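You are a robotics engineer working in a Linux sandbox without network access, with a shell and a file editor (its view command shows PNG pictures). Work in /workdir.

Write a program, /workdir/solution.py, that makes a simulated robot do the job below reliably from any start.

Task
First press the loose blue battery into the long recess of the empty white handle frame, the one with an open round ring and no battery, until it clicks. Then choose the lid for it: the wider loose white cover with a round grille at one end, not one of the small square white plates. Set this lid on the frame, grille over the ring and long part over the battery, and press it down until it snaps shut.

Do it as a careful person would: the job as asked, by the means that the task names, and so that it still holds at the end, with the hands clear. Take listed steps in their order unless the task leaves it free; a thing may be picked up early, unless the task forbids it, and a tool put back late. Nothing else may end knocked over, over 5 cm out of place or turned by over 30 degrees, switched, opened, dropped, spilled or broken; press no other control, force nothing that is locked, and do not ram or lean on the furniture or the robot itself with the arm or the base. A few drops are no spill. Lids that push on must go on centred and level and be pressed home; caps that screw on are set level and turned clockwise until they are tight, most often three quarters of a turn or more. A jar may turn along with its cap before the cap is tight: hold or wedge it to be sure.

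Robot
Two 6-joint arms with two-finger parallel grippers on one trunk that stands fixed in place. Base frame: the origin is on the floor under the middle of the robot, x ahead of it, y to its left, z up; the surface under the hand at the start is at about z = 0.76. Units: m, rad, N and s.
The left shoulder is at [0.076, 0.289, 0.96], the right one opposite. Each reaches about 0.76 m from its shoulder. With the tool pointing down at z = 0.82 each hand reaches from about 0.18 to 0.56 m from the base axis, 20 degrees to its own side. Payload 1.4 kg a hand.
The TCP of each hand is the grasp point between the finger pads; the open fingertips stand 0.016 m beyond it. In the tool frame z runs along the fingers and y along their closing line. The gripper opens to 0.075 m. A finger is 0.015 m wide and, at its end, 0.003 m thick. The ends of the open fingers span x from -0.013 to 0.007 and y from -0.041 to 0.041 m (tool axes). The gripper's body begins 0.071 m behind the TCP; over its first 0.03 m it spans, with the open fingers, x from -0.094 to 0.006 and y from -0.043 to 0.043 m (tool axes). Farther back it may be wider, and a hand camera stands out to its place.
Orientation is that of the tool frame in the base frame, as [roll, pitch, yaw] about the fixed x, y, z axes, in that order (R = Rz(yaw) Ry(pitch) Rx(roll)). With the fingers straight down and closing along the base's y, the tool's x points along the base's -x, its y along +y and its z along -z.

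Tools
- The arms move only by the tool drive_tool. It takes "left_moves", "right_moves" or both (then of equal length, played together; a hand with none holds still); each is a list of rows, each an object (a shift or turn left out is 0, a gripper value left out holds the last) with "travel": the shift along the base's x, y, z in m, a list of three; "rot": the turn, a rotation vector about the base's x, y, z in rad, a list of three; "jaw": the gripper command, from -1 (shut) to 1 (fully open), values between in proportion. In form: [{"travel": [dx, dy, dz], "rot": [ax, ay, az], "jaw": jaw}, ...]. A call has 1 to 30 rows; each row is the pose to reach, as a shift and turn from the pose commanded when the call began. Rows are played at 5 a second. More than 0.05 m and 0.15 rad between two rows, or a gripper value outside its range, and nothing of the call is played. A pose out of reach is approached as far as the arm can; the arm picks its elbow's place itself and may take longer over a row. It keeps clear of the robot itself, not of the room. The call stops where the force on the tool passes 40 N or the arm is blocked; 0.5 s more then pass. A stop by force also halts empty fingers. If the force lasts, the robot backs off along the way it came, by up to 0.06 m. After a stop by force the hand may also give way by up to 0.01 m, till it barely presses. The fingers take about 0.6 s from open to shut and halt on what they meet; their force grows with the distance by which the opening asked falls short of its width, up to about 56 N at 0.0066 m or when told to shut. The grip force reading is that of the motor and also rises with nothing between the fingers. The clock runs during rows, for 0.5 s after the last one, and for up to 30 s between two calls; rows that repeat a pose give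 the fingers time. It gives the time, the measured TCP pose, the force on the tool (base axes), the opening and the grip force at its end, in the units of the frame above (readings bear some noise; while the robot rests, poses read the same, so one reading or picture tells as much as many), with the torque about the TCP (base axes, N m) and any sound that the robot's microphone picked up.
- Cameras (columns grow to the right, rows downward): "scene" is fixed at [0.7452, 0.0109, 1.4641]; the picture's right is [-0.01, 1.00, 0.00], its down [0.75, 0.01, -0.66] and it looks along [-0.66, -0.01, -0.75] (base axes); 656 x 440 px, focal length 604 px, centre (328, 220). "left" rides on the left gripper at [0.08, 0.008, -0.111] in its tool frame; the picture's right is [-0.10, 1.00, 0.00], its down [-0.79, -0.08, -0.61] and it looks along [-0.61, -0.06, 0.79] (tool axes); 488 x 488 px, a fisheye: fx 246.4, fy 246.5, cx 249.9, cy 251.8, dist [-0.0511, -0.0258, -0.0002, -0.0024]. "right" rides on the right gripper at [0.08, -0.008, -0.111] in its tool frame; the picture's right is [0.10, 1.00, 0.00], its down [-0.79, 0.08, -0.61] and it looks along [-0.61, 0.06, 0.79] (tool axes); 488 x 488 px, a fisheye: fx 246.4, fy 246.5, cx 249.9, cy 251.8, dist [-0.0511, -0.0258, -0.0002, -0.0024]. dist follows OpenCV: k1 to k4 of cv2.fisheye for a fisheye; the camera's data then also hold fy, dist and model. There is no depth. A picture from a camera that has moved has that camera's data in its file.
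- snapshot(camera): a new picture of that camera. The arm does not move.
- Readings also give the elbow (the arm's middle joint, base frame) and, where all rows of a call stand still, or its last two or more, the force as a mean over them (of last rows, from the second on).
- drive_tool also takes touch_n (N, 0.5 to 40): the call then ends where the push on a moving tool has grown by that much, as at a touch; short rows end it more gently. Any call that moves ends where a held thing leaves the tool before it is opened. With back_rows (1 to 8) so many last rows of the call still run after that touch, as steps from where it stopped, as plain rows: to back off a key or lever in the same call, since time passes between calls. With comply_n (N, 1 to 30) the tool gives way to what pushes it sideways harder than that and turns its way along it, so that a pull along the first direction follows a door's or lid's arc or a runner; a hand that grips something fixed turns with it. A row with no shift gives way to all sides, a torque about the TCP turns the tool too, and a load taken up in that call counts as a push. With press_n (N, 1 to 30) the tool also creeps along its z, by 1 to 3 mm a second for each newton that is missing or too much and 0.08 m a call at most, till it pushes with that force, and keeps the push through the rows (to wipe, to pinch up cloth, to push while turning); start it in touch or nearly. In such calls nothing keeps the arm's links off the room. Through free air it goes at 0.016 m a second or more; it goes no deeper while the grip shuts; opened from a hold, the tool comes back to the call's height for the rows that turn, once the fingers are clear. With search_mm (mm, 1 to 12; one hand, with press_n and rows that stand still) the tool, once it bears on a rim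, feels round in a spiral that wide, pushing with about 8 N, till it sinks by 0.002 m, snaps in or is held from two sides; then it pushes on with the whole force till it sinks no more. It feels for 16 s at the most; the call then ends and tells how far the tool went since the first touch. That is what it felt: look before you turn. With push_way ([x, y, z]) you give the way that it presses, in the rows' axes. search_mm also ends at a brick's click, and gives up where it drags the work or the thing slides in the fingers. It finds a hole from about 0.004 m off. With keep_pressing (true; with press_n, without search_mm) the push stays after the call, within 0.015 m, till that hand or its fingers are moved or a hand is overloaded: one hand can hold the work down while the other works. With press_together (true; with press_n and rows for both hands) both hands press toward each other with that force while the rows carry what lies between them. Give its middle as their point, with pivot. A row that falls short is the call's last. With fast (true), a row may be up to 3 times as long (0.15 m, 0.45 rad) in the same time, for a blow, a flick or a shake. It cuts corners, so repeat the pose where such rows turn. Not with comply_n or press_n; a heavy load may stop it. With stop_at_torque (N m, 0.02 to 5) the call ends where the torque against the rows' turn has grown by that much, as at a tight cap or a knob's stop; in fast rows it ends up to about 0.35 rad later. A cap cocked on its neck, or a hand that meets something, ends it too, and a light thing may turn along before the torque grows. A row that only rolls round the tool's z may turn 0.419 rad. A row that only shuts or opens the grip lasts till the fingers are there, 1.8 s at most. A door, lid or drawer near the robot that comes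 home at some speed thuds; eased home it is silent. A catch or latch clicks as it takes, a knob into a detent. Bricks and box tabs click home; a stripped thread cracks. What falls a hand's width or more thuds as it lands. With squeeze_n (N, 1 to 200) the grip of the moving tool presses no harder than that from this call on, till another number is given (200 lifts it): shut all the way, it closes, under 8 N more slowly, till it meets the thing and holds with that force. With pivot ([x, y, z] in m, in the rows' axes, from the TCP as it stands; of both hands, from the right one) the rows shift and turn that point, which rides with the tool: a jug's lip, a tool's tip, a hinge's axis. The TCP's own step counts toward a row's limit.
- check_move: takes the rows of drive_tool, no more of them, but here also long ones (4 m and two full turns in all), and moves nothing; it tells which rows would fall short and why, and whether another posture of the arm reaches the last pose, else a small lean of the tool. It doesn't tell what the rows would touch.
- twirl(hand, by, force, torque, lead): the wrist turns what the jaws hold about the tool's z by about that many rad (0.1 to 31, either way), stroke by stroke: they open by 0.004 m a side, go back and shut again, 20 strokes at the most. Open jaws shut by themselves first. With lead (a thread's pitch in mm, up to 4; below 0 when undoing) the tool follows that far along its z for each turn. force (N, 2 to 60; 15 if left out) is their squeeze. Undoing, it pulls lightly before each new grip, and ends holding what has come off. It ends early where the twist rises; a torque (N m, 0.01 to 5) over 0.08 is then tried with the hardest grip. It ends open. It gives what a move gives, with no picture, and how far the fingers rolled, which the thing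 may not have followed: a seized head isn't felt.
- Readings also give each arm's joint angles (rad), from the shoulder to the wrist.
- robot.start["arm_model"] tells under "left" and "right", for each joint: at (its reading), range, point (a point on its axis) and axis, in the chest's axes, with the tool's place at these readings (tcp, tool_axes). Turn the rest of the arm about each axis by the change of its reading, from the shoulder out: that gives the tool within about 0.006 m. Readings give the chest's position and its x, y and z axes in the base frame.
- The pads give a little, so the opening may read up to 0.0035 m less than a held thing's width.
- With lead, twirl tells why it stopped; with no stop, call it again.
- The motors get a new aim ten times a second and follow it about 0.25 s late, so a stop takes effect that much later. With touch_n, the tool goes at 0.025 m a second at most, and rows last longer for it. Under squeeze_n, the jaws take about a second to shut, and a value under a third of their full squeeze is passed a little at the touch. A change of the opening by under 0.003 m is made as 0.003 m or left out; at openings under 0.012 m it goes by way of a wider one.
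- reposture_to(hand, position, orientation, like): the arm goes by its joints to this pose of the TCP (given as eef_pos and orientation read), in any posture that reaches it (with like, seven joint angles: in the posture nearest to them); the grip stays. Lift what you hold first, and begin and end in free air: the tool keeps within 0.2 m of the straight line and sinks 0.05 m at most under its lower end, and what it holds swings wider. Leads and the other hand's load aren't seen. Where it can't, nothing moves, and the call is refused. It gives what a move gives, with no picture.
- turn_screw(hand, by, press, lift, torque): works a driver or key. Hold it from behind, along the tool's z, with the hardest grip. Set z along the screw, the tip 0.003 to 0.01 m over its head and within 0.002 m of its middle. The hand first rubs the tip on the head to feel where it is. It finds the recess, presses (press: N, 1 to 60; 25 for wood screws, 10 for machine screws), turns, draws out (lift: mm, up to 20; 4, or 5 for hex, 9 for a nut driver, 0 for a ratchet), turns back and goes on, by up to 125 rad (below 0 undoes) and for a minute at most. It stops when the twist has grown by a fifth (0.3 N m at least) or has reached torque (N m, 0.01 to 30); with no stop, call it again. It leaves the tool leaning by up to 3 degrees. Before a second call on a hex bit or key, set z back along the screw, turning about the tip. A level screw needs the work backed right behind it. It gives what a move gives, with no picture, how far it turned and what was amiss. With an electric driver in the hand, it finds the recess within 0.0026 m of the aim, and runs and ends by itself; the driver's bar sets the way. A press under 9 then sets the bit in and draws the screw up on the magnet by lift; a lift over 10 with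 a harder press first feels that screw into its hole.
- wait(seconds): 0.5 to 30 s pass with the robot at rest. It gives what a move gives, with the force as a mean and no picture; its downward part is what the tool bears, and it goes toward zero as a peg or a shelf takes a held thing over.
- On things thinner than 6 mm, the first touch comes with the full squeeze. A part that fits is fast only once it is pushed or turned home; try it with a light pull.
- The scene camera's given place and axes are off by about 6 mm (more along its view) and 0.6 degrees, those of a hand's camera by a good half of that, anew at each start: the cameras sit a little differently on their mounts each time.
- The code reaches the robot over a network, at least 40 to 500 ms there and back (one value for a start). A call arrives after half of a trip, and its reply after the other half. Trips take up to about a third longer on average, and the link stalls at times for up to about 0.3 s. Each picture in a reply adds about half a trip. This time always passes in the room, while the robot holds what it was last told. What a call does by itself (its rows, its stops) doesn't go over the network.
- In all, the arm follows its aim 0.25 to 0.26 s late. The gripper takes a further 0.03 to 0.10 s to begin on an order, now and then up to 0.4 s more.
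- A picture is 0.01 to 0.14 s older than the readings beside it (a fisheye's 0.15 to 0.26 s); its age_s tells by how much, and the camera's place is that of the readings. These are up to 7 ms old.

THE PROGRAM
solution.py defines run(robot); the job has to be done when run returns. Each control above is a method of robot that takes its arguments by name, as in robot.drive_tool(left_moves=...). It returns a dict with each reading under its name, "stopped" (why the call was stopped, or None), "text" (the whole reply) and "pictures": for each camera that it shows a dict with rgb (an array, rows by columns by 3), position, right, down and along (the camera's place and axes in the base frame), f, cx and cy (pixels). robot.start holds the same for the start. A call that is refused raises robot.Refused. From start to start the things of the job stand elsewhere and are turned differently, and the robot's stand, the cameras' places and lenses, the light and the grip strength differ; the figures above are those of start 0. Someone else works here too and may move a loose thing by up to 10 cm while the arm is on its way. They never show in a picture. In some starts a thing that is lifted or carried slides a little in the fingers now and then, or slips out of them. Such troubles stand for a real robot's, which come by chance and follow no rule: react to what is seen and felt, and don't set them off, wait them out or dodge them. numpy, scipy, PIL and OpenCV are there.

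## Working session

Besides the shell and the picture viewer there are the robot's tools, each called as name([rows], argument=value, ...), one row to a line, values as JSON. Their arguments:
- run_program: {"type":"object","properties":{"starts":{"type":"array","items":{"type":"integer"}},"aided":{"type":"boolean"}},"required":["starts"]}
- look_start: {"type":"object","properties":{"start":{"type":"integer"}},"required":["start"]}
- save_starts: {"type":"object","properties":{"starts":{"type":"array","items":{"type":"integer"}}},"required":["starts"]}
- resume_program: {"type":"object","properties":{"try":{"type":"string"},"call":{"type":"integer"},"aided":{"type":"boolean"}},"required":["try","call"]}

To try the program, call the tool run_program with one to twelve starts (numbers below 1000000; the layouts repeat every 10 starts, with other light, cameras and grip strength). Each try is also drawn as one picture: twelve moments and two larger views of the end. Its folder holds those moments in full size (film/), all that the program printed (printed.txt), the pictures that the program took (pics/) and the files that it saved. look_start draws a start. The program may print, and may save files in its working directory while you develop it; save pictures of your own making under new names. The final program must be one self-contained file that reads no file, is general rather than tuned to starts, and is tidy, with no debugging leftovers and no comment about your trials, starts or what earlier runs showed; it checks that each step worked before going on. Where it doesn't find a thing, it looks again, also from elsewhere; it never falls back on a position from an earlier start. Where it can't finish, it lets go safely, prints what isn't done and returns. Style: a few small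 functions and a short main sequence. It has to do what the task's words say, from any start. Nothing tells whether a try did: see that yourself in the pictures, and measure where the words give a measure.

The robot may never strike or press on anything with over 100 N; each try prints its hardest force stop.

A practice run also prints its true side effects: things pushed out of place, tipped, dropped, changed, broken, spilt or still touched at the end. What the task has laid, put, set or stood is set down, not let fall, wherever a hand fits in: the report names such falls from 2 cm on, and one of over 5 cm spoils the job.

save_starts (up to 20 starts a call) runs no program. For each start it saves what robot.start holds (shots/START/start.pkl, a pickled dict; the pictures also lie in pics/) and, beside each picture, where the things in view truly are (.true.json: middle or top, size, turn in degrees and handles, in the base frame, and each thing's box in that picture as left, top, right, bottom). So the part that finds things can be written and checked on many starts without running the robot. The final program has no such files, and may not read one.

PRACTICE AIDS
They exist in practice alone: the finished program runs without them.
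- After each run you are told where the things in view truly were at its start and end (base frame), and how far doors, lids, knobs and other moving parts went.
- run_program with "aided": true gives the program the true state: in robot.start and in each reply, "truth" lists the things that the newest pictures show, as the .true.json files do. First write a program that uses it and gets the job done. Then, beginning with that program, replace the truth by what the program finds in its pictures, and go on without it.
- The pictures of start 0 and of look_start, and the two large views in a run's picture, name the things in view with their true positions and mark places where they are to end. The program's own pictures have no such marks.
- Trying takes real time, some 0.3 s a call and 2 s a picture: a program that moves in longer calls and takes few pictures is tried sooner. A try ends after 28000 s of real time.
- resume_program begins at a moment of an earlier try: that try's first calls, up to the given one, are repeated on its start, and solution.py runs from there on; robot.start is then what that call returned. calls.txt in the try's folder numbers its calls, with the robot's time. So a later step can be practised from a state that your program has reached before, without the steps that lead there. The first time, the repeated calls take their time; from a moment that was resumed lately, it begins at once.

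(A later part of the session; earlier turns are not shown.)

View /workdir/pics/m0.png

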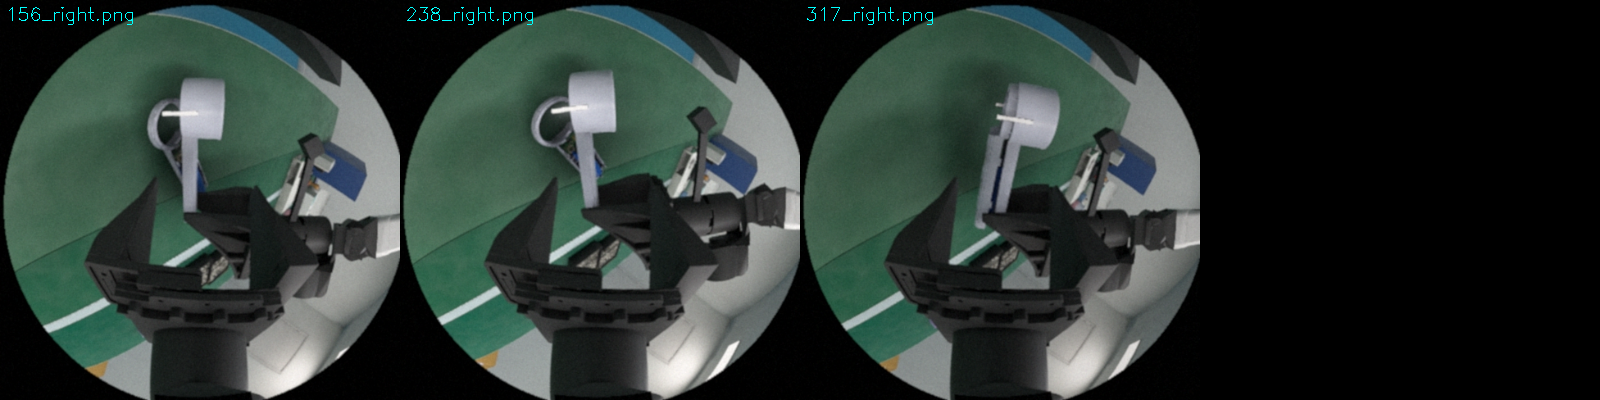

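run_program(starts=[130,131,132,133,134,135,136,137,138,139], aided=false)

```text
start 130: the program ran to its end; ended at 417 s after 233 calls; force stops 0; side effects: none; picture: runs/110_start130/film.png
truly, at the start (base frame, m): handle frame middle [0.338, -0.043, 0.771], turned -103.0 degrees; battery cell middle [0.335, 0.17, 0.769], turned 90.0 degrees; rear shell middle [0.387, -0.2, 0.779], turned 90.0 degrees; screw tray middle [0.619, 0.028, 0.773], turned 94.0 degrees; screw tray middle [0.638, 0.115, 0.773], turned 96.0 degrees; vane wheel middle [0.438, 0.47, 0.783], turned to 0.0 degrees (shut 0.0, open 360.0); motor lead middle [0.555, -0.392, 0.775]; fan rotor middle [0.588, -0.422, 0.793], turned to 0.0 degrees (shut 0.0, open 360.0)
truly, at the end (base frame, m): handle frame middle [0.342, -0.043, 0.771], turned -105.0 degrees; vane wheel middle [0.438, 0.47, 0.783], turned to 0.0 degrees (shut 0.0, open 360.0); motor plug middle [0.535, -0.379, 0.763], turned -130.0 degrees; motor lead middle [0.555, -0.392, 0.775]; air speed tester middle [0.497, 0.508, 0.778], turned 90.0 degrees; fan rotor middle [0.588, -0.422, 0.793], turned to 0.0 degrees (shut 0.0, open 360.0); rear shell middle [0.344, -0.044, 0.784], turned -105.0 degrees; motor housing middle [0.588, -0.422, 0.773], turned -135.0 degrees; driver bit middle [0.623, 0.315, 0.778], turned to 0.0 degrees (shut 0.0, open 360.0); cooling plate lead middle [0.637, -0.43, 0.764]
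truly, parts that move: vane wheel turns from 0 (shut) to 360 (open) degrees: 0 at the start, 0 to 0 on the way, 0 at the end; fan rotor turns from 0 (shut) to 360 (open) degrees: 0 at the start, 0 to 0 on the way, 0 at the end; driver bit turns from 0 (shut) to 360 (open) degrees: 0 at the start, 0 to 0 on the way, 0 at the end; fan rotor turns from 0 (shut) to 360 (open) degrees: 0 at the start, 0 to 0 on the way, 0 at the end; fan rotor turns from 0 (shut) to 360 (open) degrees: 0 at the start, 0 to 0 on the way, 0 at the end; driver lever turns from 0 (shut) to 7 (open) degrees: -0 at the start, -0 to -0 on the way, -0 at the end; fan button slides from 0 (shut) to 1 (open) mm: -0 at the start, -0 to -0 on the way, -0 at the end
Trouble: the lid didn't snap.
Done: the battery has clicked in and the lid has snapped shut.

start 131: the program ran to its end; ended at 272 s after 147 calls; force stops 0; side effects: none; picture: runs/110_start131/film.png
truly, at the start (base frame, m): handle frame middle [0.275, 0.013, 0.771], turned -50.0 degrees; battery cell middle [0.385, 0.17, 0.769], turned 90.0 degrees; rear shell middle [0.437, -0.2, 0.779], turned 90.0 degrees; screw tray middle [0.669, 0.028, 0.773], turned 94.0 degrees; screw tray middle [0.688, 0.115, 0.773], turned 96.0 degrees; vane wheel middle [0.488, 0.47, 0.783], turned to 0.0 degrees (shut 0.0, open 360.0)
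truly, at the end (base frame, m): handle frame middle [0.278, 0.027, 0.771], turned -46.0 degrees; vane wheel middle [0.488, 0.47, 0.783], turned to 0.0 degrees (shut 0.0, open 360.0); rear shell middle [0.279, 0.029, 0.784], turned -46.0 degrees; air speed tester middle [0.547, 0.508, 0.778], turned 90.0 degrees; fan rotor middle [0.638, -0.422, 0.793], turned to 0.0 degrees (shut 0.0, open 360.0); cell charger plug middle [0.488, 0.66, 0.83], turned 90.0 degrees; motor housing middle [0.638, -0.422, 0.773], turned -135.0 degrees; driver bit middle [0.673, 0.315, 0.778], turned to 0.0 degrees (shut 0.0, open 360.0)
truly, parts that move: vane wheel turns from 0 (shut) to 360 (open) degrees: 0 at the start, 0 to 0 on the way, 0 at the end; fan rotor turns from 0 (shut) to 360 (open) degrees: 0 at the start, 0 to 0 on the way, 0 at the end; driver bit turns from 0 (shut) to 360 (open) degrees: 0 at the start, 0 to 0 on the way, 0 at the end; fan button slides from 0 (shut) to 1 (open) mm: -0 at the start, -0 to -0 on the way, -0 at the end; fan rotor turns from 0 (shut) to 360 (open) degrees: 0 at the start, 0 to 0 on the way, 0 at the end; fan rotor turns from 0 (shut) to 360 (open) degrees: 0 at the start, 0 to 0 on the way, 0 at the end
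Trouble: the right hand doesn't reach [0.325 0.021 0.831].
Done: the battery has clicked in and the lid has snapped shut.

start 132: the program ran to its end; ended at 364 s after 176 calls; force stops 0; side effects: none; picture: runs/110_start132/film.png
truly, at the start (base frame, m): handle frame middle [0.217, -0.07, 0.771], turned 9.0 degrees; rear shell middle [0.387, -0.15, 0.779], turned 90.0 degrees; battery cell middle [0.335, 0.22, 0.769], turned 90.0 degrees; screw tray middle [0.619, 0.078, 0.773], turned 94.0 degrees; screw tray middle [0.638, 0.165, 0.773], turned 96.0 degrees; motor lead middle [0.556, -0.342, 0.775]; driver bit middle [0.623, 0.365, 0.778], turned to 0.0 degrees (shut 0.0, open 360.0); vane wheel middle [0.438, 0.52, 0.783], turned to 0.0 degrees (shut 0.0, open 360.0); fan rotor middle [0.588, -0.372, 0.793], turned to 0.0 degrees (shut 0.0, open 360.0); motor housing middle [0.588, -0.372, 0.773], turned -135.0 degrees; air speed tester middle [0.496, 0.558, 0.778], turned 90.0 degrees
truly, at the end (base frame, m): handle frame middle [0.213, -0.08, 0.771], turned 8.0 degrees; vane wheel middle [0.438, 0.52, 0.783], turned to 0.0 degrees (shut 0.0, open 360.0); air speed tester middle [0.496, 0.558, 0.778], turned 90.0 degrees; rear shell middle [0.213, -0.079, 0.784], turned 8.0 degrees; fan rotor middle [0.588, -0.372, 0.793], turned to 0.0 degrees (shut 0.0, open 360.0); motor housing middle [0.588, -0.372, 0.773], turned -135.0 degrees; driver bit middle [0.623, 0.365, 0.778], turned to 0.0 degrees (shut 0.0, open 360.0); cell charger plug middle [0.438, 0.71, 0.83], turned 90.0 degrees; screw tray middle [0.638, 0.165, 0.773], turned 96.0 degrees; cooling plate middle [0.669, -0.401, 0.762], turned 82.0 degrees
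truly, parts that move: driver bit turns from 0 (shut) to 360 (open) degrees: 0 at the start, 0 to 0 on the way, 0 at the end; vane wheel turns from 0 (shut) to 360 (open) degrees: 0 at the start, 0 to 0 on the way, 0 at the end; fan rotor turns from 0 (shut) to 360 (open) degrees: 0 at the start, 0 to 0 on the way, 0 at the end; fan rotor turns from 0 (shut) to 360 (open) degrees: 0 at the start, 0 to 0 on the way, 0 at the end; fan rotor turns from 0 (shut) to 360 (open) degrees: 0 at the start, 0 to 0 on the way, 0 at the end; driver lever turns from 0 (shut) to 7 (open) degrees: -0 at the start, -0 to -0 on the way, -0 at the end; fan button slides from 0 (shut) to 1 (open) mm: -0 at the start, -0 to -0 on the way, -0 at the end
Done: the battery has clicked in and the lid has snapped shut.

start 133: the program ran to its end; ended at 192 s after 104 calls; force stops 0; side effects: none; picture: runs/110_start133/film.png
truly, at the start (base frame, m): handle frame middle [0.369, 0.003, 0.771], turned 90.0 degrees; rear shell middle [0.387, -0.2, 0.779], turned 90.0 degrees; battery cell middle [0.335, 0.17, 0.769], turned 90.0 degrees; screw tray middle [0.619, 0.028, 0.773], turned 94.0 degrees; screw tray middle [0.638, 0.115, 0.773], turned 96.0 degrees; driver bit middle [0.623, 0.315, 0.778], turned to 0.0 degrees (shut 0.0, open 360.0); vane wheel middle [0.438, 0.47, 0.783], turned to 0.0 degrees (shut 0.0, open 360.0); fan rotor middle [0.588, -0.422, 0.793], turned to 0.0 degrees (shut 0.0, open 360.0); motor housing middle [0.588, -0.422, 0.773], turned -135.0 degrees
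truly, at the end (base frame, m): handle frame middle [0.358, -0.012, 0.771], turned 96.0 degrees; motor plug middle [0.535, -0.379, 0.763], turned -130.0 degrees; air speed tester middle [0.497, 0.508, 0.778], turned 90.0 degrees; motor lead middle [0.555, -0.392, 0.775]; fan rotor middle [0.588, -0.422, 0.793], turned to 0.0 degrees (shut 0.0, open 360.0); motor housing middle [0.588, -0.422, 0.773], turned -135.0 degrees; rear shell middle [0.357, -0.012, 0.784], turned 96.0 degrees; driver bit middle [0.623, 0.315, 0.778], turned to 0.0 degrees (shut 0.0, open 360.0); fan button middle [0.342, 0.003, 0.769], slid to -0.0 (shut 0.0, open 0.001); cell charger cord middle [0.484, 0.7, 0.769]; cooling plate middle [0.669, -0.451, 0.762], turned 82.0 degrees
truly, parts that move: driver bit turns from 0 (shut) to 360 (open) degrees: 0 at the start, 0 to 0 on the way, 0 at the end; vane wheel turns from 0 (shut) to 360 (open) degrees: 0 at the start, 0 to 0 on the way, 0 at the end; fan rotor turns from 0 (shut) to 360 (open) degrees: 0 at the start, 0 to 0 on the way, 0 at the end; fan rotor turns from 0 (shut) to 360 (open) degrees: 0 at the start, 0 to 0 on the way, 0 at the end; fan rotor turns from 0 (shut) to 360 (open) degrees: 0 at the start, 0 to 0 on the way, 0 at the end; driver lever turns from 0 (shut) to 7 (open) degrees: -0 at the start, -0 to -0 on the way, -0 at the end; fan button slides from 0 (shut) to 1 (open) mm: -0 at the start, -0 to -0 on the way, -0 at the end
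Done: the battery has clicked in and the lid has snapped shut.

start 134: the program ran to its end; ended at 247 s after 140 calls; force stops 0; side effects: none; picture: runs/110_start134/film.png
truly, at the start (base frame, m): handle frame middle [0.255, 0.049, 0.771], turned 83.0 degrees; rear shell middle [0.387, -0.2, 0.779], turned 90.0 degrees; battery cell middle [0.335, 0.17, 0.769], turned 90.0 degrees; screw tray middle [0.619, 0.028, 0.773], turned 94.0 degrees; screw tray middle [0.638, 0.115, 0.773], turned 96.0 degrees
truly, at the end (base frame, m): handle frame middle [0.259, 0.053, 0.771], turned 82.0 degrees; motor lead middle [0.555, -0.392, 0.775]; rear shell middle [0.258, 0.053, 0.784], turned 82.0 degrees; air speed tester middle [0.497, 0.508, 0.778], turned 90.0 degrees; fan rotor middle [0.588, -0.422, 0.793], turned to 0.0 degrees (shut 0.0, open 360.0); motor housing middle [0.588, -0.422, 0.773], turned -135.0 degrees; driver bit middle [0.623, 0.315, 0.778], turned to 0.0 degrees (shut 0.0, open 360.0); cooling plate middle [0.669, -0.451, 0.762], turned 82.0 degrees
truly, parts that move: vane wheel turns from 0 (shut) to 360 (open) degrees: 0 at the start, 0 to 0 on the way, 0 at the end; fan rotor turns from 0 (shut) to 360 (open) degrees: 0 at the start, 0 to 0 on the way, 0 at the end; driver bit turns from 0 (shut) to 360 (open) degrees: 0 at the start, 0 to 0 on the way, 0 at the end; fan button slides from 0 (shut) to 1 (open) mm: -0 at the start, -0 to -0 on the way, -0 at the end; fan rotor turns from 0 (shut) to 360 (open) degrees: 0 at the start, 0 to 0 on the way, 0 at the end; fan rotor turns from 0 (shut) to 360 (open) degrees: 0 at the start, 0 to 0 on the way, 0 at the end; driver lever turns from 0 (shut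) to 7 (open) degrees: -0 at the start, -0 to -0 on the way, -0 at the end
Done: the battery has clicked in and the lid has snapped shut.

start 135: the program ran to its end; ended at 360 s after 200 calls; force stops 0; side effects: none; picture: runs/110_start135/film.png
truly, at the start (base frame, m): handle frame middle [0.333, 0.045, 0.771], turned -13.0 degrees; rear shell middle [0.387, -0.15, 0.779], turned 90.0 degrees; battery cell middle [0.335, 0.22, 0.769], turned 90.0 degrees; screw tray middle [0.638, 0.165, 0.773], turned 96.0 degrees; screw tray middle [0.619, 0.078, 0.773], turned 94.0 degrees; vane wheel middle [0.438, 0.52, 0.783], turned to 0.0 degrees (shut 0.0, open 360.0); driver bit middle [0.623, 0.365, 0.778], turned to 0.0 degrees (shut 0.0, open 360.0); fan rotor middle [0.588, -0.372, 0.793], turned to 0.0 degrees (shut 0.0, open 360.0); motor housing middle [0.588, -0.372, 0.773], turned -135.0 degrees; air speed tester middle [0.497, 0.558, 0.778], turned 90.0 degrees
truly, at the end (base frame, m): handle frame middle [0.33, 0.043, 0.771], turned -11.0 degrees; motor plug middle [0.535, -0.329, 0.763], turned -130.0 degrees; rear shell middle [0.331, 0.044, 0.784], turned -11.0 degrees; motor lead middle [0.555, -0.342, 0.775]; fan rotor middle [0.588, -0.372, 0.793], turned to 0.0 degrees (shut 0.0, open 360.0); air speed tester middle [0.497, 0.558, 0.778], turned 90.0 degrees; motor housing middle [0.588, -0.372, 0.773], turned -135.0 degrees; driver bit middle [0.623, 0.365, 0.778], turned to 0.0 degrees (shut 0.0, open 360.0); cooling plate lead middle [0.637, -0.38, 0.764]
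truly, parts that move: vane wheel turns from 0 (shut) to 360 (open) degrees: 0 at the start, 0 to 0 on the way, 0 at the end; driver bit turns from 0 (shut) to 360 (open) degrees: 0 at the start, 0 to 0 on the way, 0 at the end; fan rotor turns from 0 (shut) to 360 (open) degrees: 0 at the start, 0 to 0 on the way, 0 at the end; fan rotor turns from 0 (shut) to 360 (open) degrees: 0 at the start, 0 to 0 on the way, 0 at the end; fan rotor turns from 0 (shut) to 360 (open) degrees: 0 at the start, 0 to 0 on the way, 0 at the end; driver lever turns from 0 (shut) to 7 (open) degrees: -0 at the start, -0 to -0 on the way, -0 at the end; fan button slides from 0 (shut) to 1 (open) mm: -0 at the start, -0 to -0 on the way, -0 at the end
Trouble: the left arm was stopped: stopped in row 3 (left hand): the held thing left the tool; the commanded pose is now the measured one.
Trouble: the lid isn't seen on the frame.
Done: the battery has clicked in and the lid has snapped shut.

start 136: the program ran to its end; ended at 243 s after 139 calls; force stops 0; side effects: none; picture: runs/110_start136/film.png
truly, at the start (base frame, m): handle frame middle [0.339, -0.023, 0.771], turned -20.0 degrees; rear shell middle [0.437, -0.25, 0.779], turned 90.0 degrees; battery cell middle [0.385, 0.12, 0.769], turned 90.0 degrees; screw tray middle [0.669, -0.022, 0.773], turned 94.0 degrees; screw tray middle [0.688, 0.065, 0.773], turned 96.0 degrees; vane wheel middle [0.488, 0.42, 0.783], turned to 0.0 degrees (shut 0.0, open 360.0); fan rotor middle [0.638, -0.472, 0.793], turned to 0.0 degrees (shut 0.0, open 360.0); driver bit middle [0.673, 0.265, 0.778], turned to 0.0 degrees (shut 0.0, open 360.0); motor housing middle [0.638, -0.472, 0.773], turned -135.0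 degrees
truly, at the end (base frame, m): handle frame middle [0.343, -0.03, 0.771], turned -20.0 degrees; cell charger plug middle [0.488, 0.61, 0.83], turned 90.0 degrees; air speed tester middle [0.547, 0.458, 0.778], turned 90.0 degrees; rear shell middle [0.343, -0.029, 0.784], turned -20.0 degrees; motor lead middle [0.605, -0.442, 0.775]; cell charger cord middle [0.534, 0.65, 0.769]; fan rotor middle [0.638, -0.472, 0.793], turned to 0.0 degrees (shut 0.0, open 360.0); motor housing middle [0.638, -0.472, 0.773], turned -135.0 degrees; driver bit middle [0.673, 0.265, 0.778], turned to 0.0 degrees (shut 0.0, open 360.0)
truly, parts that move: vane wheel turns from 0 (shut) to 360 (open) degrees: 0 at the start, 0 to 0 on the way, 0 at the end; fan rotor turns from 0 (shut) to 360 (open) degrees: 0 at the start, 0 to 0 on the way, 0 at the end; driver bit turns from 0 (shut) to 360 (open) degrees: 0 at the start, 0 to 0 on the way, 0 at the end; fan button slides from 0 (shut) to 1 (open) mm: -0 at the start, -0 to -0 on the way, -0 at the end; fan rotor turns from 0 (shut) to 360 (open) degrees: 0 at the start, 0 to 0 on the way, 0 at the end; fan rotor turns from 0 (shut) to 360 (open) degrees: 0 at the start, 0 to 0 on the way, 0 at the end
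Done: the battery has clicked in and the lid has snapped shut.

start 137: the program ran to its end; ended at 279 s after 141 calls; force stops 0; side effects: none; picture: runs/110_start137/film.png
truly, at the start (base frame, m): handle frame middle [0.261, -0.029, 0.771], turned -165.0 degrees; battery cell middle [0.335, 0.12, 0.769], turned 90.0 degrees; rear shell middle [0.387, -0.25, 0.779], turned 90.0 degrees; screw tray middle [0.638, 0.065, 0.773], turned 96.0 degrees; screw tray middle [0.619, -0.022, 0.773], turned 94.0 degrees; vane wheel middle [0.438, 0.42, 0.783], turned to 0.0 degrees (shut 0.0, open 360.0); air speed tester middle [0.497, 0.458, 0.778], turned 90.0 degrees
truly, at the end (base frame, m): handle frame middle [0.262, -0.024, 0.771], turned -164.0 degrees; air speed tester middle [0.497, 0.458, 0.778], turned 90.0 degrees; motor plug middle [0.535, -0.429, 0.763], turned -130.0 degrees; cell charger plug middle [0.438, 0.61, 0.83], turned 90.0 degrees; motor lead middle [0.555, -0.442, 0.775]; rear shell middle [0.262, -0.026, 0.784], turned -164.0 degrees; fan rotor middle [0.588, -0.472, 0.793], turned to 0.0 degrees (shut 0.0, open 360.0); motor housing middle [0.588, -0.472, 0.773], turned -135.0 degrees; driver bit middle [0.623, 0.265, 0.778], turned to 0.0 degrees (shut 0.0, open 360.0); cell charger cord middle [0.484, 0.65, 0.769]
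truly, parts that move: vane wheel turns from 0 (shut) to 360 (open) degrees: 0 at the start, 0 to 0 on the way, 0 at the end; fan rotor turns from 0 (shut) to 360 (open) degrees: 0 at the start, 0 to 0 on the way, 0 at the end; driver bit turns from 0 (shut) to 360 (open) degrees: 0 at the start, 0 to 0 on the way, 0 at the end; fan button slides from 0 (shut) to 1 (open) mm: -0 at the start, -0 to -0 on the way, -0 at the end; fan rotor turns from 0 (shut) to 360 (open) degrees: 0 at the start, 0 to 0 on the way, 0 at the end; fan rotor turns from 0 (shut) to 360 (open) degrees: 0 at the start, 0 to 0 on the way, 0 at the end; driver lever turns from 0 (shut) to 7 (open) degrees: -0 at the start, -0 to -0 on the way, -0 at the end
Done: the battery has clicked in and the lid has snapped shut.

start 138: the program ran to its end; ended at 235 s after 143 calls; force stops 0; side effects: none; picture: runs/110_start138/film.png
truly, at the start (base frame, m): handle frame middle [0.363, 0.073, 0.771], turned 64.0 degrees; rear shell middle [0.437, -0.15, 0.779], turned 90.0 degrees; battery cell middle [0.385, 0.22, 0.769], turned 90.0 degrees; screw tray middle [0.669, 0.078, 0.773], turned 94.0 degrees
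truly, at the end (base frame, m): handle frame middle [0.361, 0.074, 0.771], turned 65.0 degrees; rear shell middle [0.36, 0.075, 0.784], turned 65.0 degrees; air speed tester middle [0.547, 0.558, 0.778], turned 90.0 degrees; fan rotor middle [0.638, -0.372, 0.793], turned to 0.0 degrees (shut 0.0, open 360.0); motor housing middle [0.638, -0.372, 0.773], turned -135.0 degrees; cell charger plug middle [0.488, 0.71, 0.83], turned 90.0 degrees; driver bit middle [0.673, 0.365, 0.778], turned to 0.0 degrees (shut 0.0, open 360.0)
truly, parts that move: vane wheel turns from 0 (shut) to 360 (open) degrees: 0 at the start, 0 to 0 on the way, 0 at the end; fan rotor turns from 0 (shut) to 360 (open) degrees: 0 at the start, 0 to 0 on the way, 0 at the end; fan rotor turns from 0 (shut) to 360 (open) degrees: 0 at the start, 0 to 0 on the way, 0 at the end; fan rotor turns from 0 (shut) to 360 (open) degrees: 0 at the start, 0 to 0 on the way, 0 at the end; driver bit turns from 0 (shut) to 360 (open) degrees: 0 at the start, 0 to 0 on the way, 0 at the end; fan button slides from 0 (shut) to 1 (open) mm: -0 at the start, -0 to -0 on the way, -0 at the end
Done: the battery has clicked in and the lid has snapped shut.

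start 139: the program ran to its end; ended at 242 s after 139 calls; force stops 0; side effects: none; picture: runs/110_start139/film.png
truly, at the start (base frame, m): handle frame middle [0.328, -0.012, 0.771], turned 27.0 degrees; rear shell middle [0.387, -0.2, 0.779], turned 90.0 degrees; battery cell middle [0.335, 0.17, 0.769], turned 90.0 degrees; screw tray middle [0.619, 0.028, 0.773], turned 94.0 degrees; screw tray middle [0.638, 0.115, 0.773], turned 96.0 degrees; vane wheel middle [0.438, 0.47, 0.783], turned to 0.0 degrees (shut 0.0, open 360.0); fan rotor middle [0.588, -0.422, 0.793], turned to 0.0 degrees (shut 0.0, open 360.0)
truly, at the end (base frame, m): handle frame middle [0.326, -0.005, 0.771], turned 30.0 degrees; air speed tester middle [0.497, 0.508, 0.778], turned 90.0 degrees; fan rotor middle [0.588, -0.422, 0.793], turned to 0.0 degrees (shut 0.0, open 360.0); motor housing middle [0.588, -0.422, 0.773], turned -135.0 degrees; rear shell middle [0.326, -0.004, 0.784], turned 30.0 degrees; driver bit middle [0.623, 0.315, 0.778], turned to 0.0 degrees (shut 0.0, open 360.0); cell charger cord middle [0.484, 0.7, 0.769]
truly, parts that move: vane wheel turns from 0 (shut) to 360 (open) degrees: 0 at the start, 0 to 0 on the way, 0 at the end; fan rotor turns from 0 (shut) to 360 (open) degrees: 0 at the start, 0 to 0 on the way, 0 at the end; driver bit turns from 0 (shut) to 360 (open) degrees: 0 at the start, 0 to 0 on the way, 0 at the end; fan rotor turns from 0 (shut) to 360 (open) degrees: 0 at the start, 0 to 0 on the way, 0 at the end; fan rotor turns from 0 (shut) to 360 (open) degrees: 0 at the start, 0 to 0 on the way, 0 at the end; fan button slides from 0 (shut) to 1 (open) mm: -0 at the start, -0 to -0 on the way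, -0 at the end
Done: the battery has clicked in and the lid has snapped shut.
```

```bash
cd /workdir && md5sum solution.py dev/final_v3.py && python3 -m py_compile solution.py && wc -l solution.py && grep -nE "open\(|pickle|truth|DEV|imwrite|np\.load|np\.save" solution.py; grep -n "def run" -A60 solution.py
```

```text
82d9d34838bafde17371e9b4a90012eb  solution.py
82d9d34838bafde17371e9b4a90012eb  dev/final_v3.py
1048 solution.py
499:    def open(self, width=None):
664:    arm.open(grip.wide)
716:    arm.open()
819:        arm.open(0.022)
829:    arm.open(0.010)
844:    arm.open(0.022)
899:    arm.open()
920:    pincher.open(0.075)
1038:def run(robot):
1039-    for part in HOLDS:
1040-        part.at = part.home = None
1041-    arms = [Arm(robot, "left"), Arm(robot, "right")]
1042-    steps = [(prepare, "calibrating the cameras"), (survey, "finding the frame"), (fit_battery, "pressing the battery in"),
1043-             (fit_lid, "closing the lid"), (put_back, "putting the frame back")]
1044-    for i, (step, _) in enumerate(steps):
1045-        if not achieve(arms, step):
1046-            print("Not done:", ", ".join(name for _, name in steps[i:]) + ".")
1047-            return
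1048-    print("Done: the battery has clicked in and the lid has snapped shut.")
```

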